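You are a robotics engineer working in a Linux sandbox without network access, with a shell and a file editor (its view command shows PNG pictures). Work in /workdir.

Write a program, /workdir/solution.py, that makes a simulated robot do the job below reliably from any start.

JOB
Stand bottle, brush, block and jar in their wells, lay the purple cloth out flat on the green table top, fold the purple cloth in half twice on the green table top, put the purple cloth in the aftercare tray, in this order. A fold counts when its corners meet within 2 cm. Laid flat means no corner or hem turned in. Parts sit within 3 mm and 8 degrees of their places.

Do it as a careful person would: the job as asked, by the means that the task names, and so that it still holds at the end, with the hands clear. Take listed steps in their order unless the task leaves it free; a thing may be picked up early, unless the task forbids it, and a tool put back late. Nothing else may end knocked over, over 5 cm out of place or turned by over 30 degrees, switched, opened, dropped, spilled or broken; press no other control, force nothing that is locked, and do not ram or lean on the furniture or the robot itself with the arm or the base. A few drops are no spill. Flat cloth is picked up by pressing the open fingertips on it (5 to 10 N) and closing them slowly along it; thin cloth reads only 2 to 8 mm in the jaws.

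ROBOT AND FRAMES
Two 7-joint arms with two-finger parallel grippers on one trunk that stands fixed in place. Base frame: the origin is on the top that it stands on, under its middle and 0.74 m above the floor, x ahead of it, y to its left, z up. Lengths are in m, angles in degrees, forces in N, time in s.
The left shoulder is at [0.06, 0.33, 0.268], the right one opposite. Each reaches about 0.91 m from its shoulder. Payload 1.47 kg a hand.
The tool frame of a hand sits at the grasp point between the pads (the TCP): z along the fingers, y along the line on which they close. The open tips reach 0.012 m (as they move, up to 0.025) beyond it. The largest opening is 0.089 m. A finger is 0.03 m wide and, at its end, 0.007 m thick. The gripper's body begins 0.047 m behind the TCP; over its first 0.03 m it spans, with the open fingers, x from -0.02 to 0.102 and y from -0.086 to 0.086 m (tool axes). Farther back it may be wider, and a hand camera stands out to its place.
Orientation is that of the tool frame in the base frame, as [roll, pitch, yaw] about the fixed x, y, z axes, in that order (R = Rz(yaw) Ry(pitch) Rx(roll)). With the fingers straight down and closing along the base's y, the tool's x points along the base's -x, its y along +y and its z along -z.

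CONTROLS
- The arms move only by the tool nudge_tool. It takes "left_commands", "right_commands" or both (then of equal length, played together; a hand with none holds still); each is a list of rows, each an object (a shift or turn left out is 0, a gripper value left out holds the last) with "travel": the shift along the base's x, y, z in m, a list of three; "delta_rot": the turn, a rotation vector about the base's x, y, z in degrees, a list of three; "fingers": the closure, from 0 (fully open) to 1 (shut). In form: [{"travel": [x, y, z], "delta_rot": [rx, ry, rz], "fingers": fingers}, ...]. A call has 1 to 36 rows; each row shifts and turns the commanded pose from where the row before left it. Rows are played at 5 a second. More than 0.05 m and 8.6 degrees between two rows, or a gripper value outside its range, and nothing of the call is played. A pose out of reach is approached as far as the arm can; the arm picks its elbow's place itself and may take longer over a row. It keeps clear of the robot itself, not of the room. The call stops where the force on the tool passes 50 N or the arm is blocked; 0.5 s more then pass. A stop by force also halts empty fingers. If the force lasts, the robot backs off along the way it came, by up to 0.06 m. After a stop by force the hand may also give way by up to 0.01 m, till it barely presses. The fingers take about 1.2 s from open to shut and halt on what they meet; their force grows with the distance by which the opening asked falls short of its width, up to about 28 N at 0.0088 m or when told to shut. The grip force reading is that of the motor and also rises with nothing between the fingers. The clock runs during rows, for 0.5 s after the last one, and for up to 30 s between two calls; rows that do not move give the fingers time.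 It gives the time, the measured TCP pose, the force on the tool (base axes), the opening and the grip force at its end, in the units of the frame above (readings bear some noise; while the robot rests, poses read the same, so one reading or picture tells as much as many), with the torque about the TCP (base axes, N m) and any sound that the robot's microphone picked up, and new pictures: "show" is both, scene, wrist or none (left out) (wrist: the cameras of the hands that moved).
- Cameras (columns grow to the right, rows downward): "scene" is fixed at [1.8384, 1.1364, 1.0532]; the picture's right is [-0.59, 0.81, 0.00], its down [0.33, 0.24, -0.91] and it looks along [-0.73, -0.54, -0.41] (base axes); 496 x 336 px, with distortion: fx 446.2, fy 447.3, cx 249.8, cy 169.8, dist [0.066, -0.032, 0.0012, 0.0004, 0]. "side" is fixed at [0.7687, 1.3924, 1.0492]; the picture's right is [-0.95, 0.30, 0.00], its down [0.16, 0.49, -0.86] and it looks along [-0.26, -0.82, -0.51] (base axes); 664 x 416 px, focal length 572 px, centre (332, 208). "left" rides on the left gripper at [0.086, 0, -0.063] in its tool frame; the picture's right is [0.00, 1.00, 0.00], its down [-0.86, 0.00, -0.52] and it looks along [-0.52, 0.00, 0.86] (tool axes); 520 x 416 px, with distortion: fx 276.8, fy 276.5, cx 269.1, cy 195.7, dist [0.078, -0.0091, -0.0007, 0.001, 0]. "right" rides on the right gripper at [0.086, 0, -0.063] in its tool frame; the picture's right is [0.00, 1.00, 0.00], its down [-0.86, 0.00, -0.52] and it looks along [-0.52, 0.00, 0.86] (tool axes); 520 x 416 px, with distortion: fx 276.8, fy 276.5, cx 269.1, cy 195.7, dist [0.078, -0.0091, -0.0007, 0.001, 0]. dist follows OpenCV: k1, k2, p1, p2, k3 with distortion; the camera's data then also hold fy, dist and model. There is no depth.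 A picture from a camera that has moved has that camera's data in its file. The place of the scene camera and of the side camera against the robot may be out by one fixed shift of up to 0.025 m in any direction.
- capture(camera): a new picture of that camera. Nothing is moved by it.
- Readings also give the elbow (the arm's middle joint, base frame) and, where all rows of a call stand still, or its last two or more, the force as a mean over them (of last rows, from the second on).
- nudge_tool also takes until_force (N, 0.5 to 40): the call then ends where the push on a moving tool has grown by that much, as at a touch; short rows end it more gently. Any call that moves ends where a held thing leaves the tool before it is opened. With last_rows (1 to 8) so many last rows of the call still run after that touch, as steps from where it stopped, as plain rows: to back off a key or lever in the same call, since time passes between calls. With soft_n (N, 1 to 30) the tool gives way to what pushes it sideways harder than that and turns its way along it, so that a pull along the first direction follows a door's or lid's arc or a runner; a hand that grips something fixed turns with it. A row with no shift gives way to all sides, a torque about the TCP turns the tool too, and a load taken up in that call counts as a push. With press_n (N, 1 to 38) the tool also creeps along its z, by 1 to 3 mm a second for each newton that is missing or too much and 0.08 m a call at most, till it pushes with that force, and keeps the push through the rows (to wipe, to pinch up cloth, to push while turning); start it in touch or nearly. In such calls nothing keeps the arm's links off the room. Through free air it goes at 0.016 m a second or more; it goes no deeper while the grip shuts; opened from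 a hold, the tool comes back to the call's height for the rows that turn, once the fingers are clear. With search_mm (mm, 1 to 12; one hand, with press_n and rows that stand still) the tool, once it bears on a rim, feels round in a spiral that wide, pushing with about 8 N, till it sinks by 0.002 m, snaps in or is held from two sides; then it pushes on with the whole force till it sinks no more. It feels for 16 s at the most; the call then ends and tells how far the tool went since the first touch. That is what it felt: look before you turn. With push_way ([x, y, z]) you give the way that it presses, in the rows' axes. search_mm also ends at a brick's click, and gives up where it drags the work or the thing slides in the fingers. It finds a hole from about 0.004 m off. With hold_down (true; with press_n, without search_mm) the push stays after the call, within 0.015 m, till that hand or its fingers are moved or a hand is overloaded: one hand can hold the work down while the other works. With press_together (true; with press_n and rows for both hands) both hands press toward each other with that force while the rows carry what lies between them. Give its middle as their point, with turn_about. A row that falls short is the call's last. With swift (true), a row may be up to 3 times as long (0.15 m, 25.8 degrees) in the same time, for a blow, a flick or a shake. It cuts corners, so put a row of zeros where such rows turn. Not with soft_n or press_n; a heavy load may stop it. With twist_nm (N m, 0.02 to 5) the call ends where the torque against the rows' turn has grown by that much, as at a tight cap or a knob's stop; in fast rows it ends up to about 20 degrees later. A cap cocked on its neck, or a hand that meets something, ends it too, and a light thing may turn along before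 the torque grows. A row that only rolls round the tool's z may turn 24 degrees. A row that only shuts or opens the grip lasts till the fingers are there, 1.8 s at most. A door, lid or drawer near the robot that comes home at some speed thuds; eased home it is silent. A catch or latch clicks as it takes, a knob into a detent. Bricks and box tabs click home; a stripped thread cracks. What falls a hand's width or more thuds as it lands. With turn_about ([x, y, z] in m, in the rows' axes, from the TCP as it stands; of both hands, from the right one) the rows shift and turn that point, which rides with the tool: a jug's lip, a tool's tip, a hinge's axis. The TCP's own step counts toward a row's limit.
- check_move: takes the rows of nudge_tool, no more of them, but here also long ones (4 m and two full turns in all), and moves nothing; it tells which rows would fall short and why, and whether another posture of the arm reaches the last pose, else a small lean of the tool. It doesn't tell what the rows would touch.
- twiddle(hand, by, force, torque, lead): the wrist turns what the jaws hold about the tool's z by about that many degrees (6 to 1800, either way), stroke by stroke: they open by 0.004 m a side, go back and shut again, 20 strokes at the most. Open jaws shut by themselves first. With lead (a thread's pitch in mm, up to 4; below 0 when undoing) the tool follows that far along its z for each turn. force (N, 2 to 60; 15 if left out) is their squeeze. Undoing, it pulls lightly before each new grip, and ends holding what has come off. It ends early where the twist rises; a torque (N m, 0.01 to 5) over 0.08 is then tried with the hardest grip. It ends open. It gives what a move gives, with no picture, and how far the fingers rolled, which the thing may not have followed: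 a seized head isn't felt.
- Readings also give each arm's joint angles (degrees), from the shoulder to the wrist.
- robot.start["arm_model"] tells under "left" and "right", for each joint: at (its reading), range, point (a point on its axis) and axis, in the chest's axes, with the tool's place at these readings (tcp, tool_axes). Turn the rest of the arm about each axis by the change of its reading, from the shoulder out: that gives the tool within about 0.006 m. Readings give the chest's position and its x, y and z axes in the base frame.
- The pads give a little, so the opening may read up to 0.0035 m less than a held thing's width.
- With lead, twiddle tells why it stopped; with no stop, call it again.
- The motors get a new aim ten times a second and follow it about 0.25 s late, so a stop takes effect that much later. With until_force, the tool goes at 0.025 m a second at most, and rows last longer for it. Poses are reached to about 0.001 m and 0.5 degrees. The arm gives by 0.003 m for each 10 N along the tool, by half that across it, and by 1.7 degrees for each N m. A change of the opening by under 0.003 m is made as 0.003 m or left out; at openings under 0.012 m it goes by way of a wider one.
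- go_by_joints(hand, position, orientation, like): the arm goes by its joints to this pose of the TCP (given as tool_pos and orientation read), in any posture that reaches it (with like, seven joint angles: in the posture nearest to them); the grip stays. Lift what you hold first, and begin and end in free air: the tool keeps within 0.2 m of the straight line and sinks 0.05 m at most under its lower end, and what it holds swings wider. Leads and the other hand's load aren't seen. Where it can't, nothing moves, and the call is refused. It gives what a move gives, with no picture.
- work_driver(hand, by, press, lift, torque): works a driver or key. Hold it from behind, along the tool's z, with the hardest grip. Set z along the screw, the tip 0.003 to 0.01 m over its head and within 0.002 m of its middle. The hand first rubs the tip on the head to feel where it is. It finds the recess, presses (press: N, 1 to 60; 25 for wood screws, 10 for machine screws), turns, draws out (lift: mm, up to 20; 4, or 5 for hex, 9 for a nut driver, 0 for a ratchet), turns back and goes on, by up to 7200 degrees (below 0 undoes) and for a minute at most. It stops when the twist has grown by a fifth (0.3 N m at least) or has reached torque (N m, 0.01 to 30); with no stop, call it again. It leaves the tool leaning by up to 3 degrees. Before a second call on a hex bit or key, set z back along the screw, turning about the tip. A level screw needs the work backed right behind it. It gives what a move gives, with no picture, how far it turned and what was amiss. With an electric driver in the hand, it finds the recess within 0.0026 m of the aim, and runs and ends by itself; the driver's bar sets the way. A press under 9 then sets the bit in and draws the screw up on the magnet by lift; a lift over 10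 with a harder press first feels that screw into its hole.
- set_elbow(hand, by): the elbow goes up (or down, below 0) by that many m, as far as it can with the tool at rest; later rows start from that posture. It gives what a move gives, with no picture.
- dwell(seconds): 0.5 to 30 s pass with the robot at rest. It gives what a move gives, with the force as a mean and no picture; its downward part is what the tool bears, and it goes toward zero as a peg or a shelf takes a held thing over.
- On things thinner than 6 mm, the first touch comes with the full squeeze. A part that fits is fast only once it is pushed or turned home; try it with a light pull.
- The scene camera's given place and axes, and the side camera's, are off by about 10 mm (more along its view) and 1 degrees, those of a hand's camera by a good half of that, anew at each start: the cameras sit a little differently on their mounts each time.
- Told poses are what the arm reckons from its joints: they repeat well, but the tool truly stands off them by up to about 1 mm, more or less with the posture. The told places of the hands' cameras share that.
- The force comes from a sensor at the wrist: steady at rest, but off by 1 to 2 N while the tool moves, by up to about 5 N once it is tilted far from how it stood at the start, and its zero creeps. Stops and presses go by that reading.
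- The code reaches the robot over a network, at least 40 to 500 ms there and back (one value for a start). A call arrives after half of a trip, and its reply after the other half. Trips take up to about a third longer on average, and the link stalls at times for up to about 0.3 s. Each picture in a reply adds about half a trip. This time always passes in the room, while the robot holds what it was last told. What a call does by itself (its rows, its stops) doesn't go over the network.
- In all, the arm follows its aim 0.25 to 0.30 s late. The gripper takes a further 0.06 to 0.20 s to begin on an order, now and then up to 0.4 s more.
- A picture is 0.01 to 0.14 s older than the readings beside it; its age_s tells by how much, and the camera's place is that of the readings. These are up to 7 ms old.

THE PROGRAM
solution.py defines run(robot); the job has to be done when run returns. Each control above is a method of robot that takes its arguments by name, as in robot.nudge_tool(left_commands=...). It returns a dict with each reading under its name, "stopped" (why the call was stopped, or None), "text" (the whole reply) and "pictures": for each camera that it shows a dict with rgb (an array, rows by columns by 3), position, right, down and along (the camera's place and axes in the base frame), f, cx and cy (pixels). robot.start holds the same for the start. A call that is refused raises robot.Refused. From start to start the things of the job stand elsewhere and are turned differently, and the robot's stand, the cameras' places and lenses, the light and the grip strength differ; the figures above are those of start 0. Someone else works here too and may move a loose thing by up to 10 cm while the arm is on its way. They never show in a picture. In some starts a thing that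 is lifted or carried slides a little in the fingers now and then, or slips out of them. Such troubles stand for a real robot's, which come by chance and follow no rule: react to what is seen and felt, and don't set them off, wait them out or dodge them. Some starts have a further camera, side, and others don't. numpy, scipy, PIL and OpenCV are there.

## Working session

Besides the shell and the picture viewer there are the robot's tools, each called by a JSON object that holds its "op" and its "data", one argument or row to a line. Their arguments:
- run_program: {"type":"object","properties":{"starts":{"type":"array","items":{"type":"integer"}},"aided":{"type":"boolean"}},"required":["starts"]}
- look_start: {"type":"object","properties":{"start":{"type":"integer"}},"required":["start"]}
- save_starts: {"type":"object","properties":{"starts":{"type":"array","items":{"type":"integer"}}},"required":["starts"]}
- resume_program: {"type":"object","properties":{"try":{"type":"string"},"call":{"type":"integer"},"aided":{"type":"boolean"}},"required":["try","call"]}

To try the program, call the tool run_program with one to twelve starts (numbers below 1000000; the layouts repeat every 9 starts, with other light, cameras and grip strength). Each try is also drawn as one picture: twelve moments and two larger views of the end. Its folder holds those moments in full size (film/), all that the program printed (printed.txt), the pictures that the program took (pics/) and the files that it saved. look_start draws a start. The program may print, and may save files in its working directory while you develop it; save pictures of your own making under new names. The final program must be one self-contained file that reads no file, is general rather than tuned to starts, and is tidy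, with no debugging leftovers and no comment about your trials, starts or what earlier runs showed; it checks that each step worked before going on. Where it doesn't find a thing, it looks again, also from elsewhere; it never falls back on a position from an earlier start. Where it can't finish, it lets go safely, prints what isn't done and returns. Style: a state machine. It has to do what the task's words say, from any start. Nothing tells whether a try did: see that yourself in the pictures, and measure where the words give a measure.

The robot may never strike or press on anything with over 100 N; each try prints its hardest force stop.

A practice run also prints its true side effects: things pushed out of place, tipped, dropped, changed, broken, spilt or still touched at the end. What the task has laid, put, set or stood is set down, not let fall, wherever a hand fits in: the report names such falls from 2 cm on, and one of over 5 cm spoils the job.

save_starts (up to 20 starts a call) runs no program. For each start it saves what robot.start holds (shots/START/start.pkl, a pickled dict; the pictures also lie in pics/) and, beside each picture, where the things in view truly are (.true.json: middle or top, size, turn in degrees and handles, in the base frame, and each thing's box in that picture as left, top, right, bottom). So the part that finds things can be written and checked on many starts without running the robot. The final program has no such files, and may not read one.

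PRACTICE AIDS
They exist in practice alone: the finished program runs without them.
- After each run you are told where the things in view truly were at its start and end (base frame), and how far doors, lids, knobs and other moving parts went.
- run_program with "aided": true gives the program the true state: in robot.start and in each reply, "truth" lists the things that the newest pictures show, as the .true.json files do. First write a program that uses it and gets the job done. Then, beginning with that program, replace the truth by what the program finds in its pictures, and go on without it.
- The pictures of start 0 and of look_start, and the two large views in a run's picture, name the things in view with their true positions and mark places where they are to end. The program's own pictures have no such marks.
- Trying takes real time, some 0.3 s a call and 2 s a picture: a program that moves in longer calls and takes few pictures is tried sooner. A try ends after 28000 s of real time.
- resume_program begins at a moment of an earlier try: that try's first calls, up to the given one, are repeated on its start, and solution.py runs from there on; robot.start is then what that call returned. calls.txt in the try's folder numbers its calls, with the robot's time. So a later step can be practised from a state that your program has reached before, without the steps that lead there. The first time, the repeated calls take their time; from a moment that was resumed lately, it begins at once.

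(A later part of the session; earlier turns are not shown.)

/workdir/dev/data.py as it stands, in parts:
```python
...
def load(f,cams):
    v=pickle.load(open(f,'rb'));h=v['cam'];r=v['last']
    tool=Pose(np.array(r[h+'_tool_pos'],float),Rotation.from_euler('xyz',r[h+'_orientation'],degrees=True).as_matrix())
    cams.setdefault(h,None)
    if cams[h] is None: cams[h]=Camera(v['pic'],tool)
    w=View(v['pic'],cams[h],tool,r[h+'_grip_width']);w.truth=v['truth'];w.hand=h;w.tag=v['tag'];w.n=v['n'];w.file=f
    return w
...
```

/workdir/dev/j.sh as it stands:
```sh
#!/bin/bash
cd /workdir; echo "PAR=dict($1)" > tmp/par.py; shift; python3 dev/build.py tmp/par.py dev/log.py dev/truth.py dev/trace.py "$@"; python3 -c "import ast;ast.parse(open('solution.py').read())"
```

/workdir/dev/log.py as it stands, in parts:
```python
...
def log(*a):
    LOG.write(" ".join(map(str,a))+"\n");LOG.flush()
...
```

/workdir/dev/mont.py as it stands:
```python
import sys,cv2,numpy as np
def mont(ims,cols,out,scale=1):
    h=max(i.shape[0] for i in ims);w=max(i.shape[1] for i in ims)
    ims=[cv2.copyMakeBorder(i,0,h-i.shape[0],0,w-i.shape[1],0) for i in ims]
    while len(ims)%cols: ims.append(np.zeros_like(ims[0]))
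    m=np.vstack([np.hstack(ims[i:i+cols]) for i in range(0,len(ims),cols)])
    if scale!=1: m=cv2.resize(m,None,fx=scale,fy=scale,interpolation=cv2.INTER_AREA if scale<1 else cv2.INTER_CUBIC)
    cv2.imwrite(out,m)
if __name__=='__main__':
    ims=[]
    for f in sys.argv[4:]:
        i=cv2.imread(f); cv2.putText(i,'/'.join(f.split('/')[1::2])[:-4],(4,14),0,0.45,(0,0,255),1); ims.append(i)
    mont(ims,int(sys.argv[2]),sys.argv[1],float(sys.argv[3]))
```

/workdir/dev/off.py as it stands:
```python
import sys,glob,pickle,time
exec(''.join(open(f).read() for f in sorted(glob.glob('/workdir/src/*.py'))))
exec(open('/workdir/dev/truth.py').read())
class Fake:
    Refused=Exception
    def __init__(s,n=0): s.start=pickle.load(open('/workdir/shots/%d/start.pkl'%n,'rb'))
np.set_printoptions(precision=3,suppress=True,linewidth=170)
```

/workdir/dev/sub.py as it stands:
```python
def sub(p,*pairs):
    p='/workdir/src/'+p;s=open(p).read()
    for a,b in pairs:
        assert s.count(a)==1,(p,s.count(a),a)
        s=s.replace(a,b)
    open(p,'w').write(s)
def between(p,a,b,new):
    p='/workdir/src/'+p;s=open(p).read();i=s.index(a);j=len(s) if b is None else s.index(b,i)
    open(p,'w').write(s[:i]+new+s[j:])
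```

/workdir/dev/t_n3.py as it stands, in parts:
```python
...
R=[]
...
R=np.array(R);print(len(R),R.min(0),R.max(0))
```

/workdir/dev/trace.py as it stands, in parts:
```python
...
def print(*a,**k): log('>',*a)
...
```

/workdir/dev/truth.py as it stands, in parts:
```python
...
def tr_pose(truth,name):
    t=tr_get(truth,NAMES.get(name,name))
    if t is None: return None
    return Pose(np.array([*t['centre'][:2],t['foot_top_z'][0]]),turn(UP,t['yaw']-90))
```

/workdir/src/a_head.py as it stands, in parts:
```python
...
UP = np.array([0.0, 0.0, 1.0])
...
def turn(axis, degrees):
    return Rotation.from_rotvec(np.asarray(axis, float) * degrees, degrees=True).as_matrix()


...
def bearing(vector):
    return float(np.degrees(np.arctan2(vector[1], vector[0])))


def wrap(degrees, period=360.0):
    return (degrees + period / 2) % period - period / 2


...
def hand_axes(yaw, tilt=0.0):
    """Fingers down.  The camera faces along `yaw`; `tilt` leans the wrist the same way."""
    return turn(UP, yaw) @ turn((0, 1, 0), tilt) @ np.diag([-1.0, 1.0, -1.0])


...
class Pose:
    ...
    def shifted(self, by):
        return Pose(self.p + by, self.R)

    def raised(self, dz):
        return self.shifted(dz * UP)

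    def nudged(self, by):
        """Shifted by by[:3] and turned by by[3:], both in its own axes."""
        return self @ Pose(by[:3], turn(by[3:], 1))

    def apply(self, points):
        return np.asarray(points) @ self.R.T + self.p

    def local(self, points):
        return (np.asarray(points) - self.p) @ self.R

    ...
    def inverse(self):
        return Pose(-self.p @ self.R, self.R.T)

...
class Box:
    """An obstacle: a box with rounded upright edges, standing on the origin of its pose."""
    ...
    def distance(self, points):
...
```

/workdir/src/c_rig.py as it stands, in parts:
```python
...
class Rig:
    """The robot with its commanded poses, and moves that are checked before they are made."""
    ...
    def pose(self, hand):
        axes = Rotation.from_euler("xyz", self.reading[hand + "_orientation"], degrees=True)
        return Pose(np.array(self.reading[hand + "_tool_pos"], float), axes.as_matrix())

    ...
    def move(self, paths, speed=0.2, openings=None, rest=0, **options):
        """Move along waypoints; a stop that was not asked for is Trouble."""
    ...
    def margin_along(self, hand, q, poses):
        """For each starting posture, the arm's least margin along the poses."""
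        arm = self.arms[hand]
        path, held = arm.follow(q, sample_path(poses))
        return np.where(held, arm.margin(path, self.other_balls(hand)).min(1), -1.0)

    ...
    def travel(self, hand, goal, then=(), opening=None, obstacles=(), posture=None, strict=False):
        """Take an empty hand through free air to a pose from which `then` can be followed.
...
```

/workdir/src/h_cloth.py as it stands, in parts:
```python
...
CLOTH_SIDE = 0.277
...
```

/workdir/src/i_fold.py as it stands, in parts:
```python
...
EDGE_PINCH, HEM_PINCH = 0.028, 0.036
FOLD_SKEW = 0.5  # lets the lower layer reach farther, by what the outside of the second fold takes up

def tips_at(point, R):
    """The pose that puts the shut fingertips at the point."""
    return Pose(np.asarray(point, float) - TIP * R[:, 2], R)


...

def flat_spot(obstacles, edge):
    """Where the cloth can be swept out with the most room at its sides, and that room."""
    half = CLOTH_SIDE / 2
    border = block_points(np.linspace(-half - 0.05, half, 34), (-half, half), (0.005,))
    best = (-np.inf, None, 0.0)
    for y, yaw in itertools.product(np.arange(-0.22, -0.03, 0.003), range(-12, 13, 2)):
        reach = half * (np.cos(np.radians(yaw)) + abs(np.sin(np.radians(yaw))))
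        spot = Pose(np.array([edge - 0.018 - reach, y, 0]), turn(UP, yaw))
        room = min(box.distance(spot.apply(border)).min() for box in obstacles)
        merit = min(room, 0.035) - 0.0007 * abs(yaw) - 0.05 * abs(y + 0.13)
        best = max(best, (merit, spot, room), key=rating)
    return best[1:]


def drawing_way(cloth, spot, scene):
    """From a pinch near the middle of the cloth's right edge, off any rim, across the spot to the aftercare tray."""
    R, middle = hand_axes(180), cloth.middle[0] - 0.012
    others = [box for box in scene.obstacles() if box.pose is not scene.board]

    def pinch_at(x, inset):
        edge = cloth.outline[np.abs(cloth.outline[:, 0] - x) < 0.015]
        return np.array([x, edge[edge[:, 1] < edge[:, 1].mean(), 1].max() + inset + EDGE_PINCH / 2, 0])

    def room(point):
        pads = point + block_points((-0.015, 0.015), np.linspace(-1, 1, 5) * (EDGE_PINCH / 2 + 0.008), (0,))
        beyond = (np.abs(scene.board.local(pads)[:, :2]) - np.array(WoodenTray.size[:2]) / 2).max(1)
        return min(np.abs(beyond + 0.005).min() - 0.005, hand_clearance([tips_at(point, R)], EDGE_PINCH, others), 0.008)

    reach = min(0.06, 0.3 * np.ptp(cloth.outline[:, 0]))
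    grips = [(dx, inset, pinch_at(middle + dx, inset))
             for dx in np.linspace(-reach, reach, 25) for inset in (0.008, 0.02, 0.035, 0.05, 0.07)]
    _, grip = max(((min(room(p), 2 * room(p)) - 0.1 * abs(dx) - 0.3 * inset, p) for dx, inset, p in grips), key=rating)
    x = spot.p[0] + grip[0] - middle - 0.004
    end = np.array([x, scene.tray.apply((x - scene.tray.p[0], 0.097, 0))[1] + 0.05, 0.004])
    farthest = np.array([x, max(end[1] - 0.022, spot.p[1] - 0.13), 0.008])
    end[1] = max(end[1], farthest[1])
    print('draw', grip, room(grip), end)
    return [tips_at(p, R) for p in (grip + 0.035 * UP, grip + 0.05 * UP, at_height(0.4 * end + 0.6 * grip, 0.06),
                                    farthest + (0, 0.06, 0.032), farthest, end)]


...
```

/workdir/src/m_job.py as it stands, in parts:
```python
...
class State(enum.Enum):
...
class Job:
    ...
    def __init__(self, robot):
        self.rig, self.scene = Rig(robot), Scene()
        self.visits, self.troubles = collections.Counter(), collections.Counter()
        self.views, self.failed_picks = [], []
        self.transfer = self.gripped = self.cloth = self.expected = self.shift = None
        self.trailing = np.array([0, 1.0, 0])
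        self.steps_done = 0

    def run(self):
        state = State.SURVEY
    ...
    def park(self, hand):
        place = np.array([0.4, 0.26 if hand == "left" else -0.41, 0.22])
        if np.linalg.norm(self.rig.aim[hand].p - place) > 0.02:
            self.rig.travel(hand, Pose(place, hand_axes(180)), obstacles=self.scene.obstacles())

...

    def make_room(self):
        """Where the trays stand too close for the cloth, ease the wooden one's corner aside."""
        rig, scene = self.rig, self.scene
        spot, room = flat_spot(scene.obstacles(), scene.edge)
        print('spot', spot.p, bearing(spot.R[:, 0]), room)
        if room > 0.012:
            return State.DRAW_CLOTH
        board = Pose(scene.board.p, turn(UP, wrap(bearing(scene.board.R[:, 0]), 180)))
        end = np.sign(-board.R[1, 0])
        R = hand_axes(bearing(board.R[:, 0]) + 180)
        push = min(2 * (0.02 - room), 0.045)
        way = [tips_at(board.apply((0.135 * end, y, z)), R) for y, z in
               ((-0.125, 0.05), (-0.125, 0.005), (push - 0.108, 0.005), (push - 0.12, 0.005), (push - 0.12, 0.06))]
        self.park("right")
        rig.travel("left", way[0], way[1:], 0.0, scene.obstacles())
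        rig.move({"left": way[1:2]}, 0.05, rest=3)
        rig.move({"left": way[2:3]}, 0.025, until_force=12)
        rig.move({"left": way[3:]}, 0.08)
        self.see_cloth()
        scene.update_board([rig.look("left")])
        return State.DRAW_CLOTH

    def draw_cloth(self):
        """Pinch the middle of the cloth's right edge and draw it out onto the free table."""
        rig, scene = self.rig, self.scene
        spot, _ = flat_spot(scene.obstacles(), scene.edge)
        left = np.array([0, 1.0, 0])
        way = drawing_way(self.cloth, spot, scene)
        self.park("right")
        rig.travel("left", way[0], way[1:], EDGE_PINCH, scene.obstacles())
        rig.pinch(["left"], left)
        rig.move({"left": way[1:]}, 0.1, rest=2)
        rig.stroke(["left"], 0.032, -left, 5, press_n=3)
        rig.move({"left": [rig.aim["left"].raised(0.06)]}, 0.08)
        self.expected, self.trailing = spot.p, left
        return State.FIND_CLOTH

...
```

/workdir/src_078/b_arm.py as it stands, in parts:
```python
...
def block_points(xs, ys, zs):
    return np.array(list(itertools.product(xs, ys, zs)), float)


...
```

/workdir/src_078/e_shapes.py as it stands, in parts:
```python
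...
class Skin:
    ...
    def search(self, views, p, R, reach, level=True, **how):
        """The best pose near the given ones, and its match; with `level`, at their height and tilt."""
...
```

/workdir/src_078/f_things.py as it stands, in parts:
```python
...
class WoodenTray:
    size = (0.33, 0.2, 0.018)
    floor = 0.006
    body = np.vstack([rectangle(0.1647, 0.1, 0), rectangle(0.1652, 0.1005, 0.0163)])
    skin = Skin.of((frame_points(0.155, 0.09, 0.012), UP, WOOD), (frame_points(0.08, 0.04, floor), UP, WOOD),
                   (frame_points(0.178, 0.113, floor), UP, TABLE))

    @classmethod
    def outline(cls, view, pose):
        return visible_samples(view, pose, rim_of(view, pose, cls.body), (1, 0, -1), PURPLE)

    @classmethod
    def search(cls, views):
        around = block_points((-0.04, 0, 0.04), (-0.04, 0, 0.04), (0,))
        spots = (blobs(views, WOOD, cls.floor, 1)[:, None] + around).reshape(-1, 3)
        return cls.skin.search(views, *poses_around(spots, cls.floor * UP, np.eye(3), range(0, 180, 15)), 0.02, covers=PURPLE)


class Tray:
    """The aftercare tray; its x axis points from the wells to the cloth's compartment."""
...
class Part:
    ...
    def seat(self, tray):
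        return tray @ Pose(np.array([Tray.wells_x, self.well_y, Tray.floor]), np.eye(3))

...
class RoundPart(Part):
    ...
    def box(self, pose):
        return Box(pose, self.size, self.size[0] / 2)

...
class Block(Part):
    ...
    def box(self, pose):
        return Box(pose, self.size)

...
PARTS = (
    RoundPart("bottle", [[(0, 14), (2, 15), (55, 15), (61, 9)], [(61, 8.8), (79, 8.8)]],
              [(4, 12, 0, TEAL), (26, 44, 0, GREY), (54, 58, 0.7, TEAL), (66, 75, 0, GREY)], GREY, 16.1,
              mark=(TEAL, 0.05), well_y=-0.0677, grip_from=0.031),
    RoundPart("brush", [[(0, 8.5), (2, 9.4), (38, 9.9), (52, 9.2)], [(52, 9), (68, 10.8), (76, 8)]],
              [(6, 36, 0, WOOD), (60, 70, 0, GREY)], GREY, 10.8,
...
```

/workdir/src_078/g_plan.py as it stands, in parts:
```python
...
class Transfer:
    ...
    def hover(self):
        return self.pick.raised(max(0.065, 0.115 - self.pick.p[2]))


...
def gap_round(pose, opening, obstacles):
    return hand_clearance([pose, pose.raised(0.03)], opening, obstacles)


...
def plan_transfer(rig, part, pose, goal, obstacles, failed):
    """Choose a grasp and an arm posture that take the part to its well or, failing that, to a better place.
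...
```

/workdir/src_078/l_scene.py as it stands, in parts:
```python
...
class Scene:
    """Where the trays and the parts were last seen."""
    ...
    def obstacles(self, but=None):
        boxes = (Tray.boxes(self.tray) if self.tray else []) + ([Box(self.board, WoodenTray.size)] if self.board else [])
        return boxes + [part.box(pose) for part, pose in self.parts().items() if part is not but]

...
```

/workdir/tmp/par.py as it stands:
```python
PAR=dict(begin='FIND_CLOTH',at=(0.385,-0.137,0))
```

```bash
cd /workdir && cat src/g_plan.py; sed -n 32,125p src/f_things.py; ls dev
```

```text
# ---------------------------------------------------------------- planning a part's transfer

@dataclass(frozen=True, eq=False)
class Transfer:
    """How the right hand takes a part from `pick` to `place`."""
    pick: Pose
    place: Pose
    grasp: Pose
    width: float
    into_well: bool
    way: list = field(default_factory=list)
    posture: np.ndarray = None

    @property
    def hover(self):
        return self.pick.raised(max(0.065, 0.115 - self.pick.p[2]))


def pad_point(width):
    return (tip_reach(width) - 0.008) * UP


def grasp_on(part, yaw, tilt):
    """The hand's pose on an upright part, in the part's frame, and the part's width there."""
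    R = hand_axes(yaw, tilt)
    width = part.size[1] if abs(R[1, 1]) > 0.5 else part.size[0]
    lowest, pad = (finger_points(width) @ R.T)[:, 2].min(), R @ pad_point(width)
    return Pose(np.array([-pad[0], -pad[1], part.grip_from - lowest]), R), width


def carrying_way(start, end, grasp, part, width, obstacles):
    """Waypoints from above one place to above another: low where there is room, else over the top."""
    def raised_to(pose, foot_z):
        return pose.raised(foot_z - (pose @ grasp.inverse()).apply(part.corners)[:, 2].min())

    def room(way):
        poses = sample_path(way)
        load = np.vstack([(pose @ grasp.inverse()).apply(part.corners) for pose in poses])
        return min([hand_clearance(poses, width, obstacles)] + [b.distance(load).min() for b in obstacles])

    first, last = raised_to(start, 0.04), raised_to(end, 0.04)
    enough = min(0.01, room([first, first]) - 0.001, room([last, last]) - 0.001)
    middle = first.toward(last, 0.5)
    ways = [[first, last]] + [[first, middle.shifted(reach * heading(angle)), last]
                              for reach in (0.05, 0.1) for angle in range(0, 360, 45)]
    over = [raised_to(start, 0.095), raised_to(end, 0.095)]
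    return next((way for way in ways if room(way) > enough), [first, *over, last])


def stands(pose):
    return pose.R[2, 2] > 0.98


def gap_round(pose, opening, obstacles):
    return hand_clearance([pose, pose.raised(0.03)], opening, obstacles)


def seating_options(part, pose, goal, obstacles):
    """Transfers of a standing part into its well, each with its cost."""
    if part.round:
        facings = [Pose(pose.p, turn(UP, spin) @ goal.R) for spin in (0, -20, 20, -45, 45, -70, 70, -90, 90)]
    else:
        facings = [pose, pose @ Pose(0 * UP, turn(UP, 180))]
    for yaw, tilt in itertools.product(range(0, 360, 15 if part.round else 90), (0, -15, 15, -30, 30, 42)):
        grasp, width = grasp_on(part, yaw, tilt)
        place_gap = gap_round(goal @ grasp, width + 0.008, obstacles)
        for facing in facings if place_gap > 0.002 else ():
            pick_gap = gap_round(facing @ grasp, width + 0.016, obstacles)
            if pick_gap > 0.002:
                cost = (abs(tilt + 3) / 30 + np.linalg.norm(facing.turn_to(goal)) / 120 + abs(wrap(yaw - 240)) / 400
                        + 60 * max(0, 0.014 - pick_gap) + 150 * max(0, 0.012 - place_gap))
                yield cost, Transfer(facing @ grasp, goal @ grasp, grasp, width, True)


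def grips_on(part, pose):
    """Hand poses that shut on the part, in whatever attitude it is, along a level line; with its width there."""
    axis = pose.R[:, 2]
    if not part.round:
        lines = list(zip(pose.R.T, part.size))
    elif stands(pose):
        lines = [(heading(angle), part.size[0]) for angle in range(0, 180, 30)]
    else:
        lines = [(unit(np.cross(axis, UP)), part.size[0]), (axis, part.size[2])]
    for (line, width), side, tilt, along in itertools.product(
            lines, (1, -1), (0, 25, -25, 48, 56), (0, 0.012, -0.012)):
        if abs(line[2]) < 0.6:
            y = side * line
            z = turn(y, tilt) @ unit(y * y[2] - UP)
            R = np.column_stack([np.cross(y, z), y, z])
            pick = Pose(part.middle(pose) + along * np.cross(y, np.cross(axis, y)) - R @ pad_point(width), R)
            yield pick.raised(max(0, 0.002 - pick.apply(finger_points(width))[:, 2].min())), width


def tipped(R, axis, to):
    """The axes R, turned the shortest way so that `axis` comes to point along `to`."""
    return Rotation.align_vectors([to], [axis])[0].as_matrix() @ R


def resting_places(part, pose, spot):
    """Poses on the table at the spot, with their costs: upright, or else lying with its top turned from the arm."""
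    def resting(R):
        middle = R @ (part.size[2] / 2 * UP)
        return Pose(spot - at_height(middle, (part.corners @ R.T)[:, 2].min()), R)

    upright = tipped(pose.R, pose.R[:, 2], UP)
    yield from ((0, resting(turn(UP, yaw) @ upright)) for yaw in range(0, 360, 30))
    if not part.round:
        yield from ((0, resting(turn(UP, yaw) @ tipped(pose.R, pose.R[:, 2], -UP))) for yaw in range(0, 360, 30))
    if not stands(pose):
        across = pose.R[:, np.abs(pose.R[2, :2]).argmin()]
        level = tipped(pose.R, across, unit(across * (1, 1, 0)))
        level = tipped(level, level[:, 2], unit(level[:, 2] * (1, 1, 0)))
        for angle in range(-90, 91, 30):
            yield 4 + abs(angle) / 30, resting(turn(UP, 20 + angle - bearing(level[:, 2])) @ level)


def staging_options(part, pose, obstacles):
    """Transfers of a part that has fallen, or stands hemmed in, to a free spot on the table."""
    spots = block_points(np.arange(0.26, 0.47, 0.02), np.arange(-0.26, 0.01, 0.02), (0,))
    room = np.min([box.distance(spots) for box in obstacles], 0)
    spot = spots[(np.minimum(room, 0.1) - 0.2 * np.linalg.norm(spots - (0.38, -0.14, 0), axis=1)).argmax()]
    goals = list(resting_places(part, pose, spot))
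    for pick, width in grips_on(part, pose):
        shutting = [hand_clearance([pick], width + play, obstacles) + 0.002 for play in (0.008, 0.001)]
        pick_gap = min(gap_round(pick, min(width + 0.016, MAX_OPENING), obstacles), *shutting)
        grasp = pose.inverse() @ pick
        off_centre = np.linalg.norm(pick.apply(pad_point(width)) - part.middle(pose))
        for cost, goal in goals if pick_gap > 0.001 else ():
            place = goal @ grasp
            if place.R[2, 2] < -0.5 and abs(place.R[2, 1]) < 0.3 and place.apply(finger_points(width))[:, 2].min() > 0:
                place_gap = gap_round(place, width + 0.012, obstacles)
                if place_gap > 0.003:
                    yield (cost + 40 * off_centre + 20 * width + np.linalg.norm(pick.turn_to(place)) / 120
                           + 100 * max(0, 0.008 - pick_gap) + 60 * max(0, 0.015 - place_gap),
                           Transfer(pick, place, grasp, width, False))


def plan_transfer(rig, part, pose, goal, obstacles, failed):
    """Choose a grasp and an arm posture that take the part to its well or, failing that, to a better place.

    Grasps like the `failed` ones come last.
    """
    def like_failed(pick):
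        return sum(np.linalg.norm(pick.p - old.p) < 0.02 and np.linalg.norm(pick.turn_to(old)) < 25 for old in failed)

    seating = seating_options(part, pose, goal, obstacles) if stands(pose) else ()
    for options in (seating, staging_options(part, pose, obstacles)):
        plan = choose_transfer(rig, part, [(cost + 2 * like_failed(o.pick), o) for cost, o in options], obstacles)
        if plan:
            return plan
    raise Trouble(f"no clear way to move the {part.name}")


def choose_transfer(rig, part, options, obstacles):
    """The cheapest option that the arm can carry out with a margin."""
    arm, known, best = rig.arms["right"], {}, (np.inf, None)

    def margin_at(pose):
        key = (*pose.p.round(3), *pose.R.round(1).ravel())
        if key not in known:
            known[key] = np.max(arm.margin(arm.postures(pose, 60)), initial=-1.0)
        return known[key]

    for cost, option in sorted(options, key=rating):
        if cost > best[0] - 0.3:
            break
        if any(cost + tightness(margin_at(pose)) > best[0] - 0.3 for pose in (option.place, option.pick)):
            continue
        way = carrying_way(option.pick, option.place, option.grasp, part, option.width, obstacles)
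        above = option.hover.raised(max(0, rig.HIGH - option.hover.p[2]))
        posture, margin = rig.best_posture(
            "right", [above, option.pick, *way, option.place, option.place.raised(0.1)])
        if cost + tightness(margin) < best[0]:
            best = cost + tightness(margin), replace(option, way=way, posture=posture)
    return best[1]


def tightness(margin):
    return np.inf if margin < 0.002 else 100 * max(0.0, 0.025 - margin)


        return cls.skin.search(views, *poses_around(spots, cls.floor * UP, np.eye(3), range(0, 180, 15)), 0.02, covers=PURPLE)


class Tray:
    """The aftercare tray; its x axis points from the wells to the cloth's compartment."""
    size = (0.258, 0.194, 0.028)
    floor, insert_top = 0.004, 0.0258
    wells_x, compartment_x = -0.092, 0.032
    body = np.vstack([rectangle(0.1255, 0.0935, 0), rectangle(0.1272, 0.0952, 0.003),
                      rectangle(0.1292, 0.0971, 0.0253), rectangle(0.128, 0.0959, 0.028)])
    skin = Skin.of((block_points((-0.119, -0.065), np.linspace(-0.085, 0.085, 9), (insert_top,)), UP, DARK),
                   (frame_points(0.075, 0.08, 0.016) + (0.04, 0, 0), UP, PALE),
                   (frame_points(0.14, 0.108, 0.014), UP, TABLE))

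    @classmethod
    def outline(cls, view, pose):
        """The tray against the table, the dark insert against the tray, and the wells' mouths."""
        eye, (back, front), half = pose.local(view.pose.p), (cls.wells_x - 0.032, cls.wells_x + 0.032), 0.092
        rear, left, right = np.where([eye[0] < back, eye[1] > half, eye[1] < -half], 0.0272, cls.insert_top)
        foot = cls.floor if eye[0] > front else cls.insert_top
        insert = np.array([(back, -half, rear), (back, half, rear), (back, half, left), (front, half, left),
                           (front, half, foot), (front, -half, foot), (front, -half, right), (back, -half, right)])
        covers = PURPLE | PINK | TEAL | GOLD | WOOD
        samples = (visible_samples(view, pose, rim_of(view, pose, cls.body), (1, -1, 0), covers)
                   + visible_samples(view, pose, insert, (-1, -1, -1), covers,
                                     inside=[rim_of(view, pose, rectangle(0.127, 0.095, 0.0272))]))
        for part in PARTS:
            mouth, bottom = (rim_of(view, pose, part.well + (cls.wells_x, part.well_y, z))
                             for z in (cls.insert_top, cls.floor))
            samples += visible_samples(view, pose, mouth, (1, 1, 1), covers, inside=[bottom])
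            samples += visible_samples(view, pose, mouth, (-1, -1, -1), covers, outside=[bottom])
        return samples

    @classmethod
    def boxes(cls, pose):
        """The insert and the compartment's three outer walls."""
        walls = [((-0.0945, 0), (0.069, 0.194)), ((0.1265, 0), (0.005, 0.194)),
                 ((0, -0.0945), (0.258, 0.005)), ((0, 0.0945), (0.258, 0.005))]
        return [Box(pose @ Pose(at_height(at, 0), np.eye(3)), (*size, cls.size[2])) for at, size in walls]

    @classmethod
    def search(cls, views):
        anchor = np.array([cls.wells_x, 0, cls.insert_top])
        spots = blobs(views, DARK, cls.insert_top, 2)
        return cls.skin.search(views, *poses_around(spots, anchor, np.eye(3), range(0, 360, 10)), 0.015, covers=PURPLE)


class Part:
    """A part; its frame has the origin in the middle of its foot and z along its axis.

    It is told by its `mark`, a colour and the height at which that is seen.  The fingertips
    grip it from `grip_from` upward.  `well` is the outline of its well.
    """

    def __init__(self, name, size, skin, well, mark, well_y, grip_from):
        self.name, self.size, self.skin, self.well = name, size, skin, well
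        self.mark, self.well_y, self.grip_from = mark, well_y, grip_from
        x, y, z = size
        self.corners = block_points((-x / 2, 0, x / 2), (-y / 2, 0, y / 2), np.linspace(0, z, 4))

    def seat(self, tray):
        return tray @ Pose(np.array([Tray.wells_x, self.well_y, Tray.floor]), np.eye(3))

    def middle(self, pose):
        return pose.apply(self.size[2] / 2 * UP)

    def rests(self, lying):
        """Ways to look for it: its axes, the headings to try, a colour, the point that shows it, a skin."""
        colours, along = self.mark
        if lying:
            return [(turn((1, 0, 0), 90), range(start, start + 90, 15), colours, along * UP, self.skin)
                    for start in range(0, 360, 90)]
        return [(np.eye(3), (0,) if self.round else range(0, 180, 15), colours, along * UP, self.skin)]

    def search(self, views, floor, within, lying=False):
        """The merit and pose of the best fit, standing or else lying on the floor at that height."""
        around = block_points((-0.01, 0, 0.01), (-0.01, 0, 0.01), (0,))
        found = []
        for rest, yaws, colours, anchor, skin in self.rests(lying):
            height = floor + ((anchor - self.corners) @ rest[2]).max()
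            spots = (blobs(views, colours, height, 6, within)[:, None] + around).reshape(-1, 3)
            pose, _ = skin.search(views, *poses_around(spots, anchor, rest, yaws), 0.006, unseen=0.45)
            found.append(self.rated(views, pose, 0.05 * lying + 0.25 * (skin is not self.skin), skin=skin))
        return max(found, key=rating)

    def search_leaning(self, views):
        """The same for any attitude; it takes views from two places."""
        colours, along = self.mark
        spots = np.vstack([blobs(views, colours, z, 3) for z in (0.01, 0.025, 0.04, 0.055)])
        rests = [turn(axis, tilt) for axis in np.eye(3)[:1 if self.round else 2] for tilt in (10, 35, 60, 85, 110)]
        found = []
        for start in range(0, 360, 90):
            poses = [poses_around(spots, along * UP, rest, range(start, start + 90, 22)) for rest in rests]
            pose, _ = self.skin.search(views, *map(np.vstack, zip(*poses)), 0.006, level=False, unseen=0.45)
b.sh
base0.py
build.py
c.sh
cam0.py
cl.py
clothlib.py
data.py
drop.py
evalp.py
f1.py
f2.py
fm.py
g.sh
geo.py
j.sh
kin0.py
last.sh
log.py
mont.py
multi.sh
off.py
oh.py
pk.py
prep.py
sheet.py
split.py
sub.py
sum.py
t_c1.py
t_c2.py
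t_c3.py
t_c4.py
t_c5.py
t_c6.py
t_c7.py
t_d1.py
t_d2.py
t_d3.py
t_d4.py
t_e1.py
t_e2.py
t_f1.py
t_f2.py
t_f3.py
t_f4.py
t_f5.py
t_f6.py
t_g1.py
t_g2.py
t_h1.py
t_k1.py
t_l1.py
t_l2.py
t_m1.py
t_n1.py
t_n2.py
t_n3.py
t_p1.py
t_parts.py
t_s1.py
t_w1.py
trace.py
truth.py
zoom.py
```

```bash
cd /workdir && cat > tmp/z.py <<'E'
exec(open('/workdir/dev/data.py').read())
for d in sorted(glob.glob('runs/0[78]*_start*')):
    if not os.path.exists(d+'/log.txt'): continue
    L=open(d+'/log.txt').read()
    m=re.search(r'STATE MAKE_ROOM.*\n> spot \[.*\] (\S+) (\S+)\n  #',L)
    if not m: continue
    room=float(m[2]);P=[tr_pose(pickle.load(open(f,'rb'))['truth'] or [],'wooden tray') for f in sorted(glob.glob(d+'/v*left.pkl'))];P=[p for p in P if p]
    if len(P)<2: continue
    a,b=P[0],P[-1];a=Pose(a.p,turn(UP,wrap(bearing(a.R[:,0]),180)))
    print(d,'push %.3f'%min(2*(0.02-room),0.045),'moved',a.local(b.p)[:2],'turn %.1f'%wrap(bearing(b.R[:,0])-bearing(a.R[:,0]),180),'bearing %.0f'%bearing(a.R[:,0]))
E
sed -i '1a import os,re' tmp/z.py; python3 tmp/z.py
```

```text
runs/071_start42 push 0.045 moved [-0.007  0.034] turn 8.0 bearing -20
runs/071_start44 push 0.027 moved [0.004 0.019] turn -5.0 bearing 13
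runs/074_start51 push 0.045 moved [-0.008  0.032] turn 8.0 bearing -20
runs/074_start53 push 0.029 moved [0.005 0.021] turn -5.0 bearing 13
runs/078_start60 push 0.045 moved [-0.008  0.032] turn 8.0 bearing -20
runs/078_start62 push 0.026 moved [0.004 0.019] turn -5.0 bearing 13
runs/081_start69 push 0.045 moved [-0.008  0.032] turn 8.0 bearing -20
runs/081_start71 push 0.031 moved [0.006 0.021] turn -6.0 bearing 13
runs/081_start78 push 0.045 moved [-0.007  0.034] turn 8.0 bearing -20
runs/081_start80 push 0.029 moved [0.005 0.021] turn -5.0 bearing 13
```

```bash
cd /workdir && cat > tmp/e.py <<'E'
exec(open('/workdir/dev/sub.py').read())
between('i_fold.py','def flat_spot(','def drawing_way(','''def flat_spot(obstacles, edge):
    """Where the cloth can be swept out with the most room at its sides, and that room."""
    half = CLOTH_SIDE / 2
    border = block_points(np.linspace(-half - 0.05, half, 34), (-half, half), (0.012,))
    y, yaw = block_points(np.arange(-0.22, -0.03, 0.003), range(-12, 13, 2), (0,)).T[:2]
    axes = turn(UP, yaw[:, None])
    middles = np.c_[edge - 0.018 - half * np.abs(axes[:, 0, :2]).sum(1), y, 0 * y]
    points = middles[:, None] + border @ axes.transpose(0, 2, 1)
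    room = np.min([box.distance(points).min(1) for box in obstacles], 0)
    best = (np.minimum(room, 0.035) - 0.0007 * np.abs(yaw) - 0.05 * np.abs(y + 0.13)).argmax()
    return Pose(middles[best], axes[best]), room[best]


def easing_push(board, tray, edge):
    """Where along the wooden tray's right side to push and how far, for the most room from the least shift."""
    def merit(push):
        along, depth = push
        shift = depth * WoodenTray.stance ** 2 / (WoodenTray.stance ** 2 + along ** 2)
        pushed = board.nudged(np.array([0, shift, 0, 0, 0, np.degrees(shift * along) / WoodenTray.stance ** 2]))
        room = flat_spot([Box(pushed, WoodenTray.size), Box(tray, Tray.size)], edge)[1]
        return min(room, 0.021) - 0.1 * shift - (shift > MOST_SHIFT)

    return max(itertools.product(np.linspace(-0.135, 0.135, 5), np.arange(0.012, 0.07, 0.005)), key=merit)


''')
sub('i_fold.py',('FOLD_SKEW = 0.5 ','MOST_SHIFT = 0.04  # of the wooden tray, to make room\nFOLD_SKEW = 0.5 '))
sub('f_things.py',('    floor = 0.006\n','    floor = 0.006\n    stance = 0.176  # from its middle to where it bears on the table\n'))
E
python3 tmp/e.py; cat > tmp/z.py <<'E'
exec(open('/workdir/dev/data.py').read())
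rng=np.random.default_rng(0)
def after(board,tray):
    s,d=easing_push(board,tray,0.544);sh=d*0.176**2/(0.176**2+s*s)
    p=board.nudged(np.array([0,sh,0,0,0,np.degrees(sh*s)/0.176**2]))
    return s,d,sh,flat_spot([Box(p,WoodenTray.size),Box(tray,Tray.size)],0.544)
t=time.time()
for b,tr in (((0.277,0.115,70),(0.378,-0.396,88)),((0.272,0.119,103),(0.301,-0.399,85))):
    board=Pose(np.array([*b[:2],0]),turn(UP,b[2]-90));tray=Pose(np.array([*tr[:2],0]),turn(UP,tr[2]-90))
    s,d,sh,(spot,room)=after(board,tray);print(s,d,sh,spot.p,bearing(spot.R[:,0]),room,time.time()-t)
R=[]
for i in range(120):
    board=Pose(np.array([rng.uniform(0.22,0.345),rng.uniform(0.11,0.225),0]),turn(UP,rng.uniform(-22,22)))
    tray=Pose(np.array([rng.uniform(0.28,0.39),rng.uniform(-0.405,-0.372),0]),turn(UP,rng.uniform(-7,7)))
    r0=flat_spot([Box(board,WoodenTray.size),Box(tray,Tray.size)],0.544)[1]
    if r0<=0.012:
        s,d,sh,(spot,room)=after(board,tray);R.append(room)
        if room<0.014: print(board.p[:2],round(bearing(board.R[:,0])),tray.p[:2],round(bearing(tray.R[:,0])),'r0 %.3f s %.3f d %.3f sh %.3f room %.3f yaw %.0f'%(r0,s,d,sh,room,bearing(spot.R[:,0])))
print(len(R),np.sort(R))
E
python3 tmp/z.py
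```

```text
0.135 0.05700000000000001 0.03588609987601878 [ 0.383 -0.139 -0.   ] -2.0 0.021509242729589928 0.7789134979248047
-0.135 0.032 0.020146582386536858 [ 0.388 -0.133 -0.   ] 0.0 0.021124938246436492 1.5254273414611816
28 [0.02  0.021 0.021 0.021 0.021 0.021 0.021 0.021 0.021 0.022 0.022 0.022 0.022 0.022 0.022 0.022 0.022 0.022 0.022 0.023 0.023 0.023 0.023 0.023 0.023 0.023 0.023 0.023]
```

```bash
cd /workdir && cat > tmp/e.py <<'E'
exec(open('/workdir/dev/sub.py').read())
between('m_job.py','    def make_room(','    def draw_cloth(','''    def make_room(self):
        """Where the trays stand too close for the cloth, ease the wooden one aside."""
        rig, scene = self.rig, self.scene
        if self.eased or flat_spot(scene.obstacles(), scene.edge)[1] > 0.012:
            return State.DRAW_CLOTH
        board = Pose(scene.board.p, turn(UP, wrap(bearing(scene.board.R[:, 0]), 180)))
        along, depth = easing_push(board, scene.tray, scene.edge)
        print('push', along, depth)
        R, touch = hand_axes(bearing(board.R[:, 0]) + 180), -WoodenTray.size[1] / 2 - 0.014
        way = [tips_at(board.apply((along, touch + y, z)), R) for y, z in
               ((-0.011, 0.05), (-0.011, 0.005), (depth, 0.005), (depth - 0.012, 0.005), (depth - 0.012, 0.06))]
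        self.park("right")
        rig.travel("left", way[0], way[1:], 0.0, scene.obstacles())
        rig.move({"left": way[1:2]}, 0.05, rest=3)
        self.eased = True
        rig.move({"left": way[2:3]}, 0.025, until_force=12)
        rig.move({"left": [rig.aim["left"].shifted(pose.p - way[2].p) for pose in way[3:]]}, 0.08)
        return State.FIND_CLOTH

''')
sub('m_job.py',('        self.steps_done = 0\n\n    def run','        self.steps_done, self.eased = 0, False\n\n    def run'))
E
python3 tmp/e.py; sed -n 125,231p src/f_things.py; cat dev/t_p1.py | head -40
```

```text
            poses = [poses_around(spots, along * UP, rest, range(start, start + 90, 22)) for rest in rests]
            pose, _ = self.skin.search(views, *map(np.vstack, zip(*poses)), 0.006, level=False, unseen=0.45)
            found.append(self.rated(views, pose, 0.17, ANY_WAY))
        return max(found, key=rating)

    def rated(self, views, pose, doubt=0.0, play=ON_TABLE, skin=None):
        """The merit of a likely pose, 0 if it does not convince, and that pose refined."""
        def match(at):
            return (skin or self.skin).match(views, at.p[None], at.R[None], unseen=0.45)[0]

        fit = pose and match(pose) > 0.35 and fit_outline(views, self, pose, play, (6, 4, 3, 2))
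        merit = fit and fit.count > 25 and fit.support > 0.5 and match(fit.pose) + fit.support - doubt
        return (merit, fit.pose) if merit and merit > 1.15 else (0.0, None)


class RoundPart(Part):
    """A turned part, from convex `pieces` of (z, radius) and `bands` of (z, z, slope, colours), in mm."""
    round = True

    def __init__(self, name, pieces, bands, top, well_radius, **rest):
        self.bodies = [np.vstack([circle(r / 1000, z / 1000, 40) for z, r in piece]) for piece in pieces]
        profile = np.vstack(pieces) / 1000
        height, radius = profile.max(0)
        patches = [(circle(0.6 * profile[-1, 1], height, 8), UP, top)]
        patches += [(circle(np.interp(z / 1000, *profile.T), z / 1000, 10), circle(1, slope, 10), colours)
                    for *ends, slope, colours in bands for z in ends]
        super().__init__(name, (2 * radius, 2 * radius, height), Skin.of(*patches),
                         circle(well_radius / 1000, 0, 40), **rest)

    def box(self, pose):
        return Box(pose, self.size, self.size[0] / 2)

    def outline(self, view, pose):
        rims = [rim_of(view, pose, body) for body in self.bodies]
        return [line for k, rim in enumerate(rims)
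                for line in visible_samples(view, pose, rim, None, outside=rims[:k] + rims[k + 1:])]


class Jar(RoundPart):
    """Seen from straight above it is just its lid, which may be white with glare."""

    def rests(self, lying):
        radius, height, shine = self.size[0] / 2, self.size[2], GOLD | WOOD | PALE
        lid = Skin.of((circle(0.8 * radius, height, 12), UP, shine), (circle(1.4 * radius, height, 12), UP, TABLE))
        return super().rests(lying) + ([] if lying else [(np.eye(3), (0,), shine, height * UP, lid)])


class Block(Part):
    """The buffing block: pink all round, but for its two broad grey faces."""
    round = False

    def __init__(self, name, **rest):
        xs, ys, zs = (-0.01, 0, 0.01), (-0.004, 0.004), (0.01, 0.03, 0.05)
        ends = [(block_points(xs, ys, (z,)), side * UP, PINK) for z, side in ((0.06, 1), (0, -1))]
        sides = [(block_points((0.015 * side,), ys, zs), (side, 0, 0), PINK) for side in (-1, 1)]
        faces = [(block_points(xs, (0.008 * side,), zs), (0, side, 0), GREY | TABLE) for side in (-1, 1)]
        super().__init__(name, (0.03, 0.016, 0.06), Skin.of(*ends, *sides, *faces),
                         rectangle(0.016, 0.009, 0), **rest)

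    def rests(self, lying):
        if not lying:
            return super().rests(lying)
        face, round_it = (frame_points(0.015 + d, 0.03 + d, 0.008)[:, (0, 2, 1)] + 0.03 * UP for d in (-0.004, 0.006))
        flat = Skin.of((face, (0, 1, 0), PALE), (round_it, (0, 1, 0), TABLE | PINK | DARK))
        return [(turn((0, 1, 0), -90), range(0, 180, 15), PINK, np.array([0.015, 0, 0.03]), self.skin),
                (turn((1, 0, 0), 90), range(0, 180, 15), PALE | PINK, np.array([0, 0.008, 0.03]), flat),
                (turn((1, 0, 0), 90), range(0, 360, 15), PINK, np.array([0.015, 0, 0.03]), self.skin)]

    def box(self, pose):
        return Box(pose, self.size)

    def outline(self, view, pose):
        eye, xs, zs = pose.local(view.pose.p), (-0.0148, 0.0148), (0.0005, 0.0582)
        body = block_points(xs, (-0.008, 0.008), zs)
        pink = [rim_of(view, pose, body[body[:, axis] == end]) for axis, ends in ((0, xs), (2, zs))
                for end, side in zip(ends, (-1, 1)) if side * (eye[axis] - end) > 0.02]
        lines = visible_samples(view, pose, rim_of(view, pose, body), None, outside=pink)
        return lines + [line for k, rim in enumerate(pink) for line in
                        visible_samples(view, pose, rim, (1, -1, 0), outside=pink[:k] + pink[k + 1:])]


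@dataclass(frozen=True, eq=False)
class Portion:
    """A thing of which only the outline inside a box, in its own frame, is to count."""
    thing: object
    low: tuple = (-1, -1, -1)
    high: tuple = (1, 1, 1)

    def outline(self, view, pose):
        return [(points[kept], pixels[kept], normals[kept], contrast)
                for points, pixels, normals, contrast in self.thing.outline(view, pose)
                for kept in [((points > self.low) & (points < self.high)).all(1)] if kept.any()]


PARTS = (
    RoundPart("bottle", [[(0, 14), (2, 15), (55, 15), (61, 9)], [(61, 8.8), (79, 8.8)]],
              [(4, 12, 0, TEAL), (26, 44, 0, GREY), (54, 58, 0.7, TEAL), (66, 75, 0, GREY)], GREY, 16.1,
              mark=(TEAL, 0.05), well_y=-0.0677, grip_from=0.031),
    RoundPart("brush", [[(0, 8.5), (2, 9.4), (38, 9.9), (52, 9.2)], [(52, 9), (68, 10.8), (76, 8)]],
              [(6, 36, 0, WOOD), (60, 70, 0, GREY)], GREY, 10.8,
              mark=(WOOD, 0.03), well_y=-0.0252, grip_from=0.036),
    Block("block", mark=(PINK, 0.055), well_y=0.012, grip_from=0.031),
    Jar("jar", [[(0, 20), (30, 20.4), (42, 20.4)]],
        [(8, 22, 0, GREY | TABLE), (34, 39, 0.3, GOLD | WOOD)], GOLD | WOOD | PALE, 21.2,
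        mark=(GOLD | WOOD, 0.04), well_y=0.0615, grip_from=0.0275),
)

def run(robot):
    robot=Logged(robot);rig=Rig(robot)
    show(robot,rig,'start','right')
    C=cl(robot);w=0.044;X=np.array([1.,0,0]);Y=np.array([0,1.,0]);D=-Y
    tray=tr_pose(robot.truth,'aftercare tray');c=tray.apply((0.032,0,0.004));b=bearing(tray.R[:,0]);D=-tray.R[:,1]
    g=np.array([0.417,-0.222+0.004+w/2,0])
    def T(p,h,yaw): return Pose(at_height(p,h+0.0255),hand_axes(yaw))
    e=c+D*(0.068-0.042)
    way=[T(g,0.02,180),T(g,0.05,180),T(c-D*0.09,0.075,180+b),T(c-D*0.02,0.06,180+b),T(e+0.01*D,0.03,180+b),T(e+0.012*D,0.012,180+b)]
    rig.travel('right',way[0],way[1:],opening=w)
    pinch2(rig,{'right':Y},w,steps=8)
    show(robot,rig,'pinched','right')
    rig.move({'right':way[1:3]},0.08,rest=2)
    show(robot,rig,'up','right')
    rig.move({'right':way[3:]},0.08,rest=2)
    show(robot,rig,'down','right')
    spread(rig,{'right':D},w)
    rig.move({'right':[rig.aim['right'].raised(0.06)]},0.06,rest=2)
    show(robot,rig,'away','right')
    overview(robot,rig,'flat',(0.37,-0.37),0.3)
```

```bash
cd /workdir && cat > dev/rl.py <<'E'
# rl.py SEED0 SEED1 : plan the four transfers on random layouts
exec(open('/workdir/dev/data.py').read())
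import builtins
RANGE={'bottle':((0.15,0.37),(-0.28,-0.10)),'brush':((0.18,0.34),(-0.27,-0.10)),'block':((0.30,0.43),(-0.27,-0.10)),'jar':((0.40,0.505),(-0.30,-0.10))}
def layout(seed):
    rng=np.random.default_rng(seed);sc=Scene()
    sc.board=Pose(np.array([rng.uniform(0.22,0.345),rng.uniform(0.11,0.225),0]),turn(UP,rng.uniform(-22,22)))
    sc.tray=Pose(np.array([rng.uniform(0.28,0.39),rng.uniform(-0.405,-0.372),0]),turn(UP,rng.uniform(-7,7)))
    for part in PARTS:
        while True:
            (x0,x1),(y0,y1)=RANGE[part.name];p=Pose(np.array([rng.uniform(x0,x1),rng.uniform(y0,y1),0]),turn(UP,rng.uniform(-40,40)))
            if min(b.distance(p.apply(part.corners)).min() for b in sc.obstacles()+[Box(sc.tray,Tray.size)])>0.012: break
        sc.loose[part]=p
    return sc
if __name__=='__main__':
  for seed in range(int(sys.argv[1]),int(sys.argv[2])):
    sc=layout(seed);rig=Rig(Fake(0));rig.aim['left']=rig.pose('left');out=[]
    r=dict(rig.reading);r['left_joint angles']=[42,-19,-16,150,-10,45,35];rig.reading=r
    for part in PARTS:
        for k in range(3):
            t=time.process_time()
            try: plan=plan_transfer(rig,part,sc.loose[part],part.seat(sc.tray),sc.obstacles(part),[])
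            except Trouble as e: out.append('%s FAIL'%part.name);plan=None;break
            m=rig.margin_along('right',plan.posture[None],[plan.hover.raised(max(0,rig.HIGH-plan.hover.p[2])),plan.pick,*plan.way,plan.place])[0]
            g=gap_round(plan.pick,plan.width+0.016,sc.obstacles(part));tilt=np.degrees(np.arccos(-plan.pick.R[2,2]))
            out.append('%s%s m%.0f g%.0f t%.0f %.0fs'%(part.name[:3],'' if plan.into_well else ' STAGE',m*1e3,g*1e3,tilt,time.process_time()-t))
            if plan.into_well: break
            sc.loose[part]=plan.place@plan.grasp.inverse()
        del sc.loose[part];sc.seated.add(part)
    builtins.print(seed,' | '.join(out),flush=True)
E
(python3 dev/rl.py 0 150 > tmp/rl.txt 2>&1 &) ; dev/j.sh "" ; sleep 45; cat tmp/rl.txt
```

```text
0 bot m30 g11 t30 6s | bru m18 g35 t15 4s | blo m19 g35 t0 0s | jar m24 g74 t15 4s
1 bot m22 g39 t0 1s | bru m22 g82 t15 5s | blo m23 g73 t15 1s | jar m42 g20 t0 1s
2 bot m24 g12 t15 4s | bru m23 g82 t15 3s | blo m17 g13 t0 0s | jar m28 g74 t15 5s
3 bot m25 g24 t15 2s | bru m24 g71 t15 4s | blo m27 g77 t15 0s | jar m24 g56 t0 1s
```

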